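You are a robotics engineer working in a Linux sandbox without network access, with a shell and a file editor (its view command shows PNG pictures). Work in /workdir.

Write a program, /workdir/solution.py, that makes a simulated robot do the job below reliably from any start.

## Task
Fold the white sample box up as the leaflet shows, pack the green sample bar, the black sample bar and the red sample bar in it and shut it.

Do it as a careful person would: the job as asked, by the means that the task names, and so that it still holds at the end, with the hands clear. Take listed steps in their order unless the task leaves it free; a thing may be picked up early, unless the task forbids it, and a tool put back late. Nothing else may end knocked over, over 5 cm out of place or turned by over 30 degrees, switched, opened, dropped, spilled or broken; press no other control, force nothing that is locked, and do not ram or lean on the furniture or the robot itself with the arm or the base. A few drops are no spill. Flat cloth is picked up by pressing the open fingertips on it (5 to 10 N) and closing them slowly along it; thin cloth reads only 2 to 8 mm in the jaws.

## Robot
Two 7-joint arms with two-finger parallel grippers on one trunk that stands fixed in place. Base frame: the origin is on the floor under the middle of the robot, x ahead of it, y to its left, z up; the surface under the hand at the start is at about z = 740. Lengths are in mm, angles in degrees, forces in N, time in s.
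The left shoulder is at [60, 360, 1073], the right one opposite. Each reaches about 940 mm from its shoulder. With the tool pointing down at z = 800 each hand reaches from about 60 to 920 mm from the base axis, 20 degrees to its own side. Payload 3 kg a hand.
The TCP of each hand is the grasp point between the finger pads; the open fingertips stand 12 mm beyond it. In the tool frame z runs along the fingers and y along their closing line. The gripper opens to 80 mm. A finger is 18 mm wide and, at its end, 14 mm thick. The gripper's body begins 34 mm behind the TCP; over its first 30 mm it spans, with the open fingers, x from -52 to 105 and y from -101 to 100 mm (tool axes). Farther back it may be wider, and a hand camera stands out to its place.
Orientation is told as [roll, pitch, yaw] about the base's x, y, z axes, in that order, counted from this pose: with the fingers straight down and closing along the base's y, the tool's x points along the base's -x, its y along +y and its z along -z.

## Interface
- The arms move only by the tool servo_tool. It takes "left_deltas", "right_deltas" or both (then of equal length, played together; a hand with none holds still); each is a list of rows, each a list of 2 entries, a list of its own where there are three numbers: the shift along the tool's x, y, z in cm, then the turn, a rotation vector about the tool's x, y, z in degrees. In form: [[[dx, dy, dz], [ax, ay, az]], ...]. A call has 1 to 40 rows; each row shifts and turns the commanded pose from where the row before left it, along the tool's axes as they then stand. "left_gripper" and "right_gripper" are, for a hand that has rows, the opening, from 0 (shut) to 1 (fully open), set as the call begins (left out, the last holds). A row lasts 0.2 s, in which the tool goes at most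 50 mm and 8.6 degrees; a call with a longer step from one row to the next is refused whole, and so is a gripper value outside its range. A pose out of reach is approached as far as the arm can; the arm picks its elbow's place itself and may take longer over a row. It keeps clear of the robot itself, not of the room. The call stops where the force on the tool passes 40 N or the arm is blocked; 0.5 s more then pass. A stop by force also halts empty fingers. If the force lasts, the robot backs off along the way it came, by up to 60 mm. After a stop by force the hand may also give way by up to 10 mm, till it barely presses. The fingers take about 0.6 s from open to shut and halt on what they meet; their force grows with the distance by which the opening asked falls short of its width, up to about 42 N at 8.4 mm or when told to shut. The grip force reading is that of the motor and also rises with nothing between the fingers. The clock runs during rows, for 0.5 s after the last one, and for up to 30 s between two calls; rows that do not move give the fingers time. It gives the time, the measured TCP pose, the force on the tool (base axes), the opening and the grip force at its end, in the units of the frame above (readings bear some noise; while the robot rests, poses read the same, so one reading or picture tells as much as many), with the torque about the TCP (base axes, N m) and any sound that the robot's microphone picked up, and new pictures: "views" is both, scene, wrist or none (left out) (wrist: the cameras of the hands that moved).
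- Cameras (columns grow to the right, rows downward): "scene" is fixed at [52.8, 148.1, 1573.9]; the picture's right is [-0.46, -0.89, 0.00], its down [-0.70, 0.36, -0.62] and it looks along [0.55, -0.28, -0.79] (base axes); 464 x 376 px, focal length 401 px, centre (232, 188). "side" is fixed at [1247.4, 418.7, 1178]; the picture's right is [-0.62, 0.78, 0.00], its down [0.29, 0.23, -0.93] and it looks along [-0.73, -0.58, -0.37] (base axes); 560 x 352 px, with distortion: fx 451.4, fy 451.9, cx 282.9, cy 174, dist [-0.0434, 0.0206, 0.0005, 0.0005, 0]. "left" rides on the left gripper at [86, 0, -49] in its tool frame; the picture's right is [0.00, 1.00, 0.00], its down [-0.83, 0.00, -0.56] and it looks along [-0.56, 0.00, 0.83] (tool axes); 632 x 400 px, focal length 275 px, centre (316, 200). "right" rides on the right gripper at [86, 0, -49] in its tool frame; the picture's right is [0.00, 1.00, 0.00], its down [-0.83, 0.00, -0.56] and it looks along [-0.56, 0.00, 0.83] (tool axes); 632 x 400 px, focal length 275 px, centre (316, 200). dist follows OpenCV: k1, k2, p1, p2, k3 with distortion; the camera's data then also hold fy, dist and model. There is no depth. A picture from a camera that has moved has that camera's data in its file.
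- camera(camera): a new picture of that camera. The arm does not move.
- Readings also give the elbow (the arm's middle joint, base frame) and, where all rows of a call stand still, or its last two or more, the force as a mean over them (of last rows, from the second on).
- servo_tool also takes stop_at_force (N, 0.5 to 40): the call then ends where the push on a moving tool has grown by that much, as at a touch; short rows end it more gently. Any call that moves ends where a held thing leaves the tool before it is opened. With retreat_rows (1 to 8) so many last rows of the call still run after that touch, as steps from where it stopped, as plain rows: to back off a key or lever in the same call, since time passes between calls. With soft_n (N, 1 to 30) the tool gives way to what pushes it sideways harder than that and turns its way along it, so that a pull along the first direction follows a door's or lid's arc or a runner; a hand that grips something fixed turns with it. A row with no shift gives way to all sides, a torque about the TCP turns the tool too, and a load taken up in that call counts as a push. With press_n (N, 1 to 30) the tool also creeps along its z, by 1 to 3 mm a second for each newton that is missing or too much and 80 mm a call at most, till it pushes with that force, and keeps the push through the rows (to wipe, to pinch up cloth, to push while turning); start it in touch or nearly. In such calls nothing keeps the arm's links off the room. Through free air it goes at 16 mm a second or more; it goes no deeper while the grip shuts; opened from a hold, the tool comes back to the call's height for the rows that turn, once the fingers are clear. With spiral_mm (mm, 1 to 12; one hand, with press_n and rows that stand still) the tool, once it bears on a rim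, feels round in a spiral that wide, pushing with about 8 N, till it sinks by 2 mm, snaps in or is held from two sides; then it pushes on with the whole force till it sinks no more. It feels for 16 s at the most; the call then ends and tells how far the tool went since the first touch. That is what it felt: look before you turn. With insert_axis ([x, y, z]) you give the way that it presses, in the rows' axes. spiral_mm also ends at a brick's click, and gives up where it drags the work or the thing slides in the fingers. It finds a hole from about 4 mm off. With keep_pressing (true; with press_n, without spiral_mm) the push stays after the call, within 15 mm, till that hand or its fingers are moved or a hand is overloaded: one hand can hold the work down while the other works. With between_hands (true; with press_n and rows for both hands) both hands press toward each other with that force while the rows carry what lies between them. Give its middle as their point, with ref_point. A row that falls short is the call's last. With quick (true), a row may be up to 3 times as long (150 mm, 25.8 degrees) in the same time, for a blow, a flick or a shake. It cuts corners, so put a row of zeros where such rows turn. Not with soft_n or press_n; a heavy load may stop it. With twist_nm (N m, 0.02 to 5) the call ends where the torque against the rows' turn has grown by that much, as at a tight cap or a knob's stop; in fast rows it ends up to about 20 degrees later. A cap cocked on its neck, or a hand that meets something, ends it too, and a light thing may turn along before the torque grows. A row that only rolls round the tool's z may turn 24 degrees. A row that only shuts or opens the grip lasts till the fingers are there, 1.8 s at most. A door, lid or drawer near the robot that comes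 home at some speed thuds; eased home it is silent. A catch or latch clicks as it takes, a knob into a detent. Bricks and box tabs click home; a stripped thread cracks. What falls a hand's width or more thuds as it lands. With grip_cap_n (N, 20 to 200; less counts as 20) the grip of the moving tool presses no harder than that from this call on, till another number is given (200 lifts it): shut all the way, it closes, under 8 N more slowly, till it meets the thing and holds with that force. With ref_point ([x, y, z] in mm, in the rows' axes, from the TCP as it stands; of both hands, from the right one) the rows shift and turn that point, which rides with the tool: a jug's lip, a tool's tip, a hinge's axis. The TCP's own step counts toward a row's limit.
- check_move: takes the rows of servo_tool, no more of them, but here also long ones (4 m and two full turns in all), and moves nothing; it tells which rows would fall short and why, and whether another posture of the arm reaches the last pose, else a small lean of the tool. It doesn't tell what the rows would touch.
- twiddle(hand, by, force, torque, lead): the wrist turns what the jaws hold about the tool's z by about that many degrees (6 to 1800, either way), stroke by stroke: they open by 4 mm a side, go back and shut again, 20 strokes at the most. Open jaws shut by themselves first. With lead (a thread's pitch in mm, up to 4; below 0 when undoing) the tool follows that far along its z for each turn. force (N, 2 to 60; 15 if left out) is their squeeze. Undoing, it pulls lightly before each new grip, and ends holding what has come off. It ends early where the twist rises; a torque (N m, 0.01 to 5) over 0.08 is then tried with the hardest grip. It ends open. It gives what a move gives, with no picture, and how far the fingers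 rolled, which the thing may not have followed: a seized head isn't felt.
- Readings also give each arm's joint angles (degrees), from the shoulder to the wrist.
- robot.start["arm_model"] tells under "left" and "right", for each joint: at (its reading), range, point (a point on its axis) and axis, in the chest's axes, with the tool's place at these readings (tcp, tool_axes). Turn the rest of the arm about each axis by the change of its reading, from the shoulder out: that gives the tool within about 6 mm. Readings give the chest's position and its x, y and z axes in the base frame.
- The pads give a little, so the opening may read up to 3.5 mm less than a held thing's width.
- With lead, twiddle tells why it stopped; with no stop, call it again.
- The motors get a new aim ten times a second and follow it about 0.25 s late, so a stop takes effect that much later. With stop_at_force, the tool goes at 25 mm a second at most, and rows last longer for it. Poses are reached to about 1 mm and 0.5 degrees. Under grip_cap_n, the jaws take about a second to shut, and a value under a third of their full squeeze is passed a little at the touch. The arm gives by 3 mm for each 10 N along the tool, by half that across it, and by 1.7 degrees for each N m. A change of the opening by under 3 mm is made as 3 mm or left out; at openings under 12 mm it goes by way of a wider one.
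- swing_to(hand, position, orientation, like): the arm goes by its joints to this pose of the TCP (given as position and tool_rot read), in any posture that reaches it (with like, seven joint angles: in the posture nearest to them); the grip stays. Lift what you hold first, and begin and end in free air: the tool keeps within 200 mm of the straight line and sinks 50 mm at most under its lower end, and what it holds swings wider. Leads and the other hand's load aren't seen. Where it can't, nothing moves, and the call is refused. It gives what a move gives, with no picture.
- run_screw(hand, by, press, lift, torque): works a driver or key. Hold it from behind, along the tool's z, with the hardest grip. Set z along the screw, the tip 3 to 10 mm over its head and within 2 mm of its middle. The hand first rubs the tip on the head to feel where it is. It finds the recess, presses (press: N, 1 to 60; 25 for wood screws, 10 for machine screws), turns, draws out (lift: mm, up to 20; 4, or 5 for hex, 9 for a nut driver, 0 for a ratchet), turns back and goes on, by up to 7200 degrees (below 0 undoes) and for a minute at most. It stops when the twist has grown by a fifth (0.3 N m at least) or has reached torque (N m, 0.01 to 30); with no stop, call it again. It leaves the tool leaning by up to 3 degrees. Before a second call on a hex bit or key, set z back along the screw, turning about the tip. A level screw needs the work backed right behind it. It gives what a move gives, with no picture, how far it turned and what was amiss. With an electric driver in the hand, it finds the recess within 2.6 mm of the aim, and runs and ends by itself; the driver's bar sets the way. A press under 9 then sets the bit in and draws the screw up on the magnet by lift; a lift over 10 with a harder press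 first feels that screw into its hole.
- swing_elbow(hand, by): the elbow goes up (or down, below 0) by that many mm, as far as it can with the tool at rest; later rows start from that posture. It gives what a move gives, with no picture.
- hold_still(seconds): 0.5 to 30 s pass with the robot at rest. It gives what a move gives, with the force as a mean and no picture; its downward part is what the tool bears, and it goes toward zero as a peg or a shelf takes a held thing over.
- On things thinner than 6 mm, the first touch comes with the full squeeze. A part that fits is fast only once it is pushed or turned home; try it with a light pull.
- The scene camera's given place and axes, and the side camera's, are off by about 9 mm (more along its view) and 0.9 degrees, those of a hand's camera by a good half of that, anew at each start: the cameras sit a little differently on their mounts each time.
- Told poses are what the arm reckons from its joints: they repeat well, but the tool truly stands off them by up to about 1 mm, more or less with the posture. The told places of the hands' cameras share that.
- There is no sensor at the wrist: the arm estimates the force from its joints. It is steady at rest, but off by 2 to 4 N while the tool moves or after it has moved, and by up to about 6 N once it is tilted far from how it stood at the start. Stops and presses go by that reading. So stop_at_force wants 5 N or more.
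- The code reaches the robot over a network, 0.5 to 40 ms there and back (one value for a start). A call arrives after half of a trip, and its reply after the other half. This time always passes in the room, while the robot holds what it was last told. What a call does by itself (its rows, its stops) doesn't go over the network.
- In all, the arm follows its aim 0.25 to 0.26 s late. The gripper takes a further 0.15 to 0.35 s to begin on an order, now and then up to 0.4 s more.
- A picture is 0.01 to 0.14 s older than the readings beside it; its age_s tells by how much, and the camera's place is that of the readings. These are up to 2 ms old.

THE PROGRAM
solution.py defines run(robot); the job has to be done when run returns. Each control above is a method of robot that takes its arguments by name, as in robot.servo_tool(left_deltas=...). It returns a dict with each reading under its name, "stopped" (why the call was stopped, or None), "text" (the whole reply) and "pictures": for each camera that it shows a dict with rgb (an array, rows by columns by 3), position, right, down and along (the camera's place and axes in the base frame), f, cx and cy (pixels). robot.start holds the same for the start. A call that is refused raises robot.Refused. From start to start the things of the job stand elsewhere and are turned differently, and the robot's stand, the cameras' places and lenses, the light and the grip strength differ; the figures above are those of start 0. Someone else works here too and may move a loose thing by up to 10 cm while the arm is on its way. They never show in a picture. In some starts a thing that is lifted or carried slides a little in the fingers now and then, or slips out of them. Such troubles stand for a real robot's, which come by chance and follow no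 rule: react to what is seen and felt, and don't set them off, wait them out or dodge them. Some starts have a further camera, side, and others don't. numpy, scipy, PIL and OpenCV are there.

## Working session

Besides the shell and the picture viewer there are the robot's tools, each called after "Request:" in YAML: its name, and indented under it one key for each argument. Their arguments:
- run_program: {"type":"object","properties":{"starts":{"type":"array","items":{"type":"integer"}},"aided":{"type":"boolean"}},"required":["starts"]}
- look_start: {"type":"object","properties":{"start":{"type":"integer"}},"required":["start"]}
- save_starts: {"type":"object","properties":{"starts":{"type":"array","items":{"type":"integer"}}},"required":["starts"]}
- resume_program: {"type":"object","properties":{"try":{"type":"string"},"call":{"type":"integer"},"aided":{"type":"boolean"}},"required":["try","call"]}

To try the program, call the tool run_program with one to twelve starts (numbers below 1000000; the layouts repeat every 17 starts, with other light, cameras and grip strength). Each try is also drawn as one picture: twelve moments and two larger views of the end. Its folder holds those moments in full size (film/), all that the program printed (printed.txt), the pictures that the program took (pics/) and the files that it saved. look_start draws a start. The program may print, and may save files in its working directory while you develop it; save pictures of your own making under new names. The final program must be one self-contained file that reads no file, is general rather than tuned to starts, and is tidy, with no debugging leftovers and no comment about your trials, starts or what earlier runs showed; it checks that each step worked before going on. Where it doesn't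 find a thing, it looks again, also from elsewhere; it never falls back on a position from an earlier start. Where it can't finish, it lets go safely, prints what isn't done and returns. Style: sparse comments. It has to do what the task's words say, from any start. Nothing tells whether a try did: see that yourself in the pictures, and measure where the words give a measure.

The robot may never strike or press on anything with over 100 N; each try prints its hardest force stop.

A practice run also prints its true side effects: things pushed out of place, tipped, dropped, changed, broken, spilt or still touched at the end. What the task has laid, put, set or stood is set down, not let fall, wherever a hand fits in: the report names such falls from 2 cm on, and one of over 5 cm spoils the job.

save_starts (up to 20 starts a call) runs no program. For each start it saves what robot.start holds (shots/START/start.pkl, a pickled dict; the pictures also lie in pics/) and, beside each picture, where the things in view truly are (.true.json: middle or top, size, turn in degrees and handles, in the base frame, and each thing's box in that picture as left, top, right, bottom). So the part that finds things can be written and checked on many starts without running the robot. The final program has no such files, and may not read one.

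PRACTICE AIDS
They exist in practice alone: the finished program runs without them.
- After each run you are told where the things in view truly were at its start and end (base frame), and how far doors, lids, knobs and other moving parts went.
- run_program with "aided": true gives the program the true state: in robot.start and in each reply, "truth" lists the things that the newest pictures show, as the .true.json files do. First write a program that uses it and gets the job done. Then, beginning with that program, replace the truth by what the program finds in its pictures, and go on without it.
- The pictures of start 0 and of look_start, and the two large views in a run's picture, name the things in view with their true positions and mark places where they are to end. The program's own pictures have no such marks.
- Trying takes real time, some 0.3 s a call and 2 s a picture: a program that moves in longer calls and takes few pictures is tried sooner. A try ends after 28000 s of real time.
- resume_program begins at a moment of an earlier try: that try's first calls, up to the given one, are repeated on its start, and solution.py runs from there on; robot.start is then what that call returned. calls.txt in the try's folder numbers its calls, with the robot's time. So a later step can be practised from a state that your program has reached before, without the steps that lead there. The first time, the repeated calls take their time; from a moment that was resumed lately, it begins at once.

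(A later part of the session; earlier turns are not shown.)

```bash
cd /workdir && sed -n 420,740p src/c_job.py
```

```text
        arms, at = self.arms, self.at_front
        start, holder = bearing(edge) if bearing(edge) > 6 else 0, rz(-42) @ ry(-12) @ sideways(-1, 17)
        self.lift_edge(1, (BASE_U, 24), 0, np.linalg.norm(edge), sideways(1), start, (-42, -4, holder, 22))
        lift = [(cs(a), 82 - max(0, a - 25) * 0.2) for a in np.arange(start + 2, 72, 2.5)]
        arms.go(1, *[at(BASE_U + r * c, CARD / 2 + r * s - 2 * c, 0, -14) for (c, s), r in lift])
        arms.go(1, at(86, 70, 5, -33), grip=38, rest=3)
        arms.go(1, *[at(*key, -33) for key in ((65, 70, 15), (50, 66, 22), (38, 59, 25), (31, 54, 25))], guard=25)
        arms.go(1, at(79, 35, 35, 22), grip=44, rest=3, guard=25)
        arms.go(-1, self.box.pose((-50, -12, 25), holder), self.box.pose((-90, -130, 140), rz(-42) @ sideways(-1)))

    def right_front(self):
        """Stands a half rolled wall up from outside, with all of it between the open fingers."""
        def pose(a, gap=0, width=80):
            (c, s), off = cs(a), 3 + gap
            return self.at_front(BASE_U + 36 * c + off * s, max(CARD / 2 + 36 * s - off * c, 21),
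                                 np.interp(a, (60, 90), (35, 43)), width / 2, 13)

        arms, start = self.arms, min(self.angle['front'], 80)
        entry = pose(start, 9)
        self.hold_down(-1, -165, -20, sideways(-1, 6), 18, shifted(entry, 90 * UP))
        arms.go(1, shifted(entry, 55 * UP + self.box.axes @ vec(15, 0, 0)), grip=80, rest=3)
        arms.go(1, entry, guard=12)
        arms.go(1, *[pose(a) for a in np.linspace(start, 90, 12)], guard=25)
        for width in (68, 56, 44):
            arms.go(1, pose(90, 0, width), grip=width, rest=3, guard=25)
        arms.go(1, self.at_front(79, 35, 35, 22), rest=1, guard=25)

    def seat_tabs(self):
        """The left hand rocks the squeezed wall to start the tabs in their slots; the right presses them home."""
        def above(v, z):
            return self.box.pose((64, v, z), ry(5) @ sideways(-1, 39))

        arms, at = self.arms, self.at_front
        if arms.grip(1, 0) > 12:
            arms.go(1, at(73.5, 12), grip=28, rest=3)
            arms.grip(1, 0, 6)
        if not 7 < arms.read(1, 'grip_width') < 14:
            raise Blocked('the double wall is not between the fingers')
        aside = self.box.axes @ vec(0, min(-140 - self.box.local(arms.tip(-1))[1], 0), 0)
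        arms.go(-1, arms.raised(-1, 20), shifted(arms.raised(-1, 30), aside), self.stand_by(-1), grip=0)
        arms.straighten(-1, self.stand_by(-1))
        arms.go(-1, above(-120, 110), above(-70, 73))
        arms.go(-1, above(-70, 60), guard=15)
        arms.go(1, at(73.5, 2), at(73.5, 2, -10), step=2, rest=2)
        arms.lean({-1: -UP}, 14, 8, 22)
        arms.go(1, at(73.5, 8, -10), grip=20, rest=4)
        arms.go(1, at(73.5, 14), grip=70, rest=3)
        if arms.clicks < 2:
            arms.lean({-1: -UP}, 18, 2, 14)
        arms.go(1, at(73.5, 100, lean=10), step=25)
        arms.go(-1, above(-70, 68), above(-80, 110), step=20)

    # The lid

    def on_wing(self, s, back, lid, v, depth, lean, tilt=0):
        """Shut fingers with the inner edge of their tips at v, `depth` inside the lid's plane."""
        u, z = on_lid(back, lid, 108, depth)
        return self.box.pose((u, s * v, z), ry(tilt) @ sideways(s, lean), (-9, 0, 12))

    def behind_wing(self, s, back, lid, v, lean, out=0):
        """Fingertips against the outside of a wing that flares from the lid."""
        c, n = cs(min(self.angle['wing', s], 62))
        depth = ((v - LID_V) * n - CARD / 2) / c - 14 * cs(back + lid)[1]
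        return self.on_wing(s, back, lid, v + out, depth, lean)

    def raise_back(self):
        arms, start = self.arms, max(self.angle['back'] - 8, 0)
        keys = (start, 0, 101, 40), (start + 20, 0, 99, 40), (60, 3, 98, 38), (90, 12, 98, 35)
        aside = self.box.pose((-185, 165, 140), sideways(1, 25))
        arms.go(1, aside, grip=0)
        held = self.pinch_front(-1, -55, 20)
        arms.go(1, self.behind_wing(1, *keys[0], 35), step=25)
        arms.go(1, *[self.behind_wing(1, *key) for key in [keys[0]] + ramp(*keys, n=8)], step=10, rest=2)
        arms.wait(5)
        down = ramp(keys[-1], (35, 0, 99, 38), n=10)
        arms.go(1, *[self.behind_wing(1, *key) for key in down], self.behind_wing(1, *down[-1], 45), aside)
        self.unpinch(-1, held)
        self.angle['back'] = 48

    def is_shut(self):
        return self.angle['back'] > 82 and self.angle['lid'] > 85 and min(self.angle['wing', s] for s in HANDS) > 60

    def shut(self):
        if self.angle['back'] < 78 or self.angle['lid'] < 60:
            self.lower_lid()
        else:
            self.press_lid()

    def lower_lid(self):
        """Takes the lid by its wings, squeezes them square and leads them in between the sides."""
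        arms, back, lid = self.arms, self.angle['back'] - 8, self.angle['lid']
        entry = {s: self.behind_wing(s, back, lid, 104, 38, 38) for s in HANDS}
        arms.move({s: [shifted(entry[s], vec(30, 0, 90)), entry[s]] for s in HANDS}, grip=0, step=25)
        keys = (back, lid, 104, 38), (90, 10, 107, 30)
        arms.move({s: [self.behind_wing(s, *key) for key in [keys[0]] + ramp(*keys, n=16)] for s in HANDS}, step=10)
        arms.move({s: [self.on_wing(s, 90, 10, 94, 2, 30)] for s in HANDS}, step=3)
        squeeze = arms.lean({s: self.box.axes @ vec(0, -s, 0) for s in HANDS}, 8, 2, 12)
        if squeeze is None:
            raise Blocked('the lid is not between the fingers')
        keys = ramp((10, 0), (35, 22), (55, 30), (76, 30))
        arms.move({s: [self.on_wing(s, 90, a, 94 - squeeze, 2, 30, tilt) for a, tilt in keys] for s in HANDS}, rest=2)
        away = {s: self.on_wing(s, 90, 76, 118, 2, 30, 30) for s in HANDS}
        arms.move({s: [away[s]] for s in HANDS}, step=5)
        arms.move({s: [shifted(away[s], 110 * UP)] for s in HANDS}, step=25)
        self.angle.update(back=90, lid=76)
        self.angle.update({('wing', s): 88 for s in HANDS})

    def press_lid(self):
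        arms, h = self.arms, 1 if self.box.xy[1] > 0 else -1
        u, z = on_lid(self.angle['back'], self.angle['lid'], 115, -CARD)
        arms.go(h, self.box.pose((u, 0, z + 70)), self.box.pose((u, 0, z + 22)), grip=0, step=30)
        arms.go(h, self.box.pose((42, 0, 39)), feel=12)
        arms.wait(2)
        arms.go(h, arms.raised(h, 60), self.box.pose((70, 0, 54)), step=8)
        arms.lean({h: -UP}, 28, 8, 26)  # squares the wall top
        arms.go(h, arms.raised(h, 70), step=8)
        self.angle['lid'] = 90

    # The bars

    def in_box(self, bar):
        corners = (outline(bar, BAR[:2] / 2) - self.box.xy) @ self.box.axes[:2, :2]
        return bar.level and bool((np.abs(corners) < (60, 84)).all())

    def packed(self, name):
        for key, bar in list(self.bars.items()):
            if any(picture.shows(bar) for picture in self.pictures):
                self.note_bar(self.pictures, key)
        bar = self.bars.get(name)
        if bar is None or not self.in_box(bar):
            return False
        v = self.box.local(bar.origin)[1]
        return SLOTS[name] == 0 or (v / SLOTS[name] > 0.88 and abs(wrap(bar.yaw - self.box.yaw, 180)) < 12)

    def room_for(self, name, bar):
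        """The least gap between the open fingers round a bar and the other bars and the walls."""
        tips, shanks = outline(bar, (10, 42)), outline(bar, (11, 50))
        gaps = [gap_to(tips, other, BAR[:2] / 2).min() for key, other in self.bars.items() if key != name]
        walls = gap_to(shanks, self.box, (BASE_U, BASE_V))
        return min(gaps + [-walls.max() - 3 if gap_to(bar.xy, self.box, (BASE_U, BASE_V)) < 0 else walls.min() - 8])

    def nearer_hand(self, xy):
        h = min(HANDS, key=lambda h: np.linalg.norm(xy - shoulder(h)))
        return h, np.linalg.norm(xy - shoulder(h))

    def clearance(self, pose):
        """How far the hand's body keeps from the leaflets and from what lies on the table, up to 25 mm."""
        points = pose[0] + HAND @ pose[1].T
        gaps = [25, points[:, 2].min() - TABLE - 10]
        for leaflet in self.leaflets:
            x, y, z = (leaflet.local(points) @ rx(-60)).T
            gaps.append(np.linalg.norm(np.maximum([np.abs(x) - 211, -y - 302, z], 0), axis=0).min())
        return min(gaps)

    def grasp(self, h, bar):
        """The hand's turn, in the bar's frame, for gripping it across its width, and how good that grip is."""
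        yaw = -h * bar.yaw + h * bearing(bar.xy - shoulder(h))
        turns = [(rz(half), wrap(yaw + half - 70) + 70) for half in (0, 180)]
        options = [(turn, self.clearance(bar.pose((0, 0, 6), turn)) - abs(wrist - 110) / 40)
                   for turn, wrist in turns if -75 < wrist < 212]
        return max(options, key=lambda option: option[1])

    def pack(self, name):
        if name not in self.bars:
            for x in (660, 540, 740):
                self.scan_bars(x)
                if name in self.bars:
                    return
            raise Blocked('the bar is not to be seen')
        bar = self.bars[name]
        h, distance = self.nearer_hand(bar.xy)
        outer = [self.box.local(self.bars[key].origin)[1] for key in SLOTS if SLOTS[key] and key in self.bars]
        near_box = gap_to(bar.xy, self.box, (BASE_U, BASE_V)) < 0
        if SLOTS[name] == 0 and len(outer) == 2 and min(map(abs, outer)) < 56 and not near_box:
            self.spread(h, np.mean(outer))
        elif bar.level and (distance > REACH or name in self.crowded or self.room_for(name, bar) < 2
                            or self.grasp(h, bar)[1] < 12):
            self.slide_bar(h, name)
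        else:
            self.carry_bar(h, name)

    def stand_by(self, h):
        return Frame(*self.box.xy).pose((-30, 250 * h, 330), sideways(h))

    def hover(self, h, name, pose):
        """Moves over a bar and looks again, as it may have been moved. Returns the bar and the picture."""
        arms, before = self.arms, self.bars[name]
        arms.move({h: [arms.raised(h, 200), shifted(pose, 70 * UP), pose], -h: [self.stand_by(-h)]}, rest=1)
        picture = self.eyes.picture(h)
        if self.note_bar([picture], name) is None:
            self.bars[name] = before
            arms.go(h, max((shifted(pose, 60 * UP + y * pose[1][:, 1]) for y in (-40, 40)), key=self.clearance), rest=1)
            picture = self.eyes.picture(h)
            if self.note_bar([picture], name) is None:
                raise Blocked('the bar is no longer there')
        bar = self.bars[name]
        if np.linalg.norm(bar.xy - before.xy) > 12 or abs(wrap(bar.yaw - before.yaw)) > 12:
            raise Blocked('the bar has moved')
        return bar, picture

    def slide_bar(self, h, name):
        """Draws a bar to a spot where it can be gripped, with a fingertip on its top."""
        def pose(xy, z, twist=0, lean=0):
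            d = xy - shoulder(h)
            tilt = np.interp(np.linalg.norm(d), (755, 875, 910), (0, 35, 52))
            turn = rz(bearing(d)) @ rx(-lean) @ ry(-tilt) @ rz(h * (twist - 180))
            return ROOM.pose((*xy, z + corner_drop(turn)), turn)

        def drawn_back(*how):
            touch = pose(bar.xy, top, *how)
            return shifted(touch, touch[1] @ vec(-15, 0, -115))

        def stance(poses):
            return max(grid((0, -25, 25, 50, 75), (0, 10, 20)),
                       key=lambda how: min(map(self.clearance, poses(*how))) - np.abs(how) @ (0.03, 0.2))

        arms, bar = self.arms, self.bars[name]
        top = bar.z + BAR[2]
        arms.grip(h, 0, 0)
        bar, picture = self.hover(h, name, drawn_back(*stance(lambda *how: [drawn_back(*how)])))
        by = self.free_spot(name, bar, picture) - bar.xy
        way = bar.xy + by * np.linspace(0, 1, int(np.linalg.norm(by) / 8) + 2)[:, None]
        how = stance(lambda *how: [pose(xy, top, *how) for xy in way])
        arms.go(h, pose(way[0], top + 100, *how), pose(way[0], top + 30, *how), step=25)
        arms.go(h, pose(way[0], top + 8, *how), guard=12)
        if not arms.go(h, pose(way[0], top - 8, *how), step=1.2, feel=6):
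            raise Blocked('no bar under the finger')
        z = arms.aim[h][0][2] - pose(way[0], 0, *how)[0][2] - 3
        self.bars[name] = Bar(*(bar.xy + by), bar.yaw, bar.z)
        self.crowded.discard(name)
        arms.go(h, *[pose(xy, z, *how) for xy in way], rest=1)

    def free_spot(self, name, bar, picture):
        """The nearest spot within reach that has room for the hand and a clear way to it."""
        others = [other for key, other in self.bars.items() if key != name]
        inside = gap_to(bar.xy, self.box, (BASE_U, BASE_V)) < 0
        clutter = (1 - picture.wood) * ~picture.cover([bar.world(HALO)]) * (not inside)
        best, least = None, np.inf
        for by in grid(range(-220, 61, 10), range(-120, 121, 10)):
            there = Bar(*(bar.xy + by), bar.yaw, bar.z)
            h, distance = self.nearer_hand(there.xy)
            if distance > REACH - 18 or np.linalg.norm(by) < (35 if name in self.crowded else 10):
                continue
            way = np.vstack([outline(bar, BAR[:2] / 2 + 2) + by * t for t in np.linspace(0.2, 1, 5)])
            swept = np.vstack([way, outline(there, (10, 42))])
            rub = (sum(max(0, 2 - gap_to(way, other, BAR[:2] / 2).min()) for other in others)
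                   + picture.pick(clutter, picture.project(np.c_[swept, np.full(len(swept), TABLE + 4)])).sum() / 2
                   + max(0, way[:, 1].max() + 5 - self.left_edge) * (not inside))
            tight = max(0, 8 - self.room_for(name, there)) + max(0, 20 - self.grasp(h, there)[1])
            cost = np.linalg.norm(by) + 10 * rub + 30 * tight
            if cost < least:
                best, least = there.xy, cost
        if best is None:
            raise Stuck('the bar is out of reach')
        return best

    def spread(self, h, v):
        """Pushes the two outer bars apart by opening the fingers between them."""
        def pose(v, z):
            return self.box.pose((-3, v, z), rz(-180 * h))

        arms, ahead = self.arms, self.box.axes @ vec(60, 0, 0)
        arms.move({h: [shifted(pose(v, 200), ahead), pose(v, 30)], -h: [self.stand_by(-h)]}, grip=0)
        arms.go(h, pose(v, 8), guard=10)
        arms.go(h, pose(0, 8), step=4)
        arms.grip(h, 52, 5)
        arms.go(h, pose(0, 70), shifted(pose(0, 200), ahead), grip=44, step=25)

    def carry_bar(self, h, name):
        def over(z):
            return bar.pose((0, 0, z), turn)

        def slot(z):
            return self.box.pose((-3, SLOTS[name], z), rz(-180 * h))

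        arms, bar = self.arms, self.bars[name]
        turn, _ = self.grasp(h, bar)
        arms.grip(h, 54, 0)
        bar, _ = self.hover(h, name, over(110))
        arms.go(h, over(55))
        self.crowded.add(name)
        arms.go(h, over(6), guard=12)
        self.crowded.discard(name)
        if not 34 < arms.grip(h, 0, 5) < 44:
            raise Blocked('the bar is not between the fingers')
        del self.bars[name]
        high = 60 if bar.level else 85
        lifted = shifted(over(6), UP * (high - 6 - bar.z))
        try:
            arms.go(h, lifted, slot(high), slot(32), step=25, carry=True)
            if not arms.go(h, slot(15), feel=7, carry=True):
                arms.go(h, slot(5), step=1.2, feel=7, carry=True)
            if arms.tip(h)[2] > TABLE + 20:
                raise Blocked('something lies in the bar\'s place')
        except Blocked:
            if 34 < arms.read(h, 'grip_width') < 44 and arms.grip(h, 0) > 34:
                arms.go(h, arms.raised(h, high), lifted, shifted(over(6), 20 * UP), step=20)
                arms.go(h, over(2), feel=7)
            raise
        arms.grip(h, 47)
        self.bars[name] = Bar(*slot(0)[0][:2], self.box.yaw, CARD)
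        arms.go(h, slot(70), shifted(slot(200), self.box.axes @ vec(60, 0, 0)), grip=47, step=25)


def run(robot):
    job = Job(robot)
    try:
        job.work()
        print('The box is folded, packed and shut.')
    except (Stuck, Blocked, robot.Refused) as why:
        job.let_go()
        print(f'Not done: {job.doing} and what follows it ({why}).')
```

```bash
cd /workdir; cat lg.sh jl.sh odd.sh; cat mk.py
```

```text
#!/bin/bash
# lg.sh RUN [from to] : summary, or call lines
for d in /workdir/runs/$1*; do echo "== $(basename $d)"
if [ -z "$2" ]; then grep -v '^     >' $d/log.txt | cut -c1-170; else awk -v a=$2 -v b=$3 '$1==">" && $2>=a && $2<=b' $d/log.txt | cut -c7-170; fi; done
#!/bin/bash
# jl.sh RUNDIR a b : calls with joints
python - "$@" <<'P'
import sys
d,a,b=sys.argv[1],int(sys.argv[2]),int(sys.argv[3]); hand=sys.argv[4] if len(sys.argv)>4 else 'LR'
J={}
for l in open(f'/workdir/runs/{d}/joints.txt'):
    n,w,q=eval(l); J[n]=q
for l in open(f'/workdir/runs/{d}/log.txt'):
    t=l.split()
    if t and t[0]=='>' and a<=int(t[1])<=b:
        s=' '.join(t[1:]); head,rest=s.split(' L[',1); L,R=rest.split(' R[',1)
        print(head,*[f'{k}[{x} q{[round(v) for v in q]}'.replace('.','').replace(',','').replace('[ ','[') for k,x,q in zip('LR',(L,R),J[int(t[1])]) if k in hand])
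P
#!/bin/bash
# odd.sh RUN : anomalies only
for d in /workdir/runs/$1*; do echo "== $(basename $d)"
grep -v '^     >' $d/log.txt | awk '/^[0-9]+ [0-9]+s /{ if ($0 ~ /ERR|cpu/ || ($0 !~ / bar |the lid/ && $0 ~ / [2-9] \(/) || $0 ~ / bar [4-9] \(|the lid [3-9] \(/) print; next} {print}' | cut -c1-150; done
"python mk.py [truth=box,bar] [resume=RUN:CALL] [stop=a,b] [verbose=a:1,b:2] [watch=bw,lid] | final"
import sys
o=dict(a.split('=') for a in sys.argv[1:] if '=' in a); L=lambda k:[x for x in o.get(k,'').split(',') if x]
src=''.join(open(f'/workdir/src/{f}.py').read() for f in ('a_base','b_eyes','c_job'))
if 'final' not in sys.argv:
    r=o.get('resume'); r=r and (r.split(':')[0],int(r.split(':')[1]))
    src+=open('/workdir/src/z_dev.py').read()+f"\nTRUTH={L('truth')}; RESUME={r}; STOP={L('stop')}; VERBOSE={ {x.split(':')[0]:int(x.split(':')[1]) for x in L('verbose')} }\nWATCH=[p for p in HINGES if SHORT[p] in {L('watch')}]\n"
src+=open(o['exp']).read() if 'exp' in o else ''
compile(src,'solution.py','exec'); open('/workdir/solution.py','w').write(src)
```

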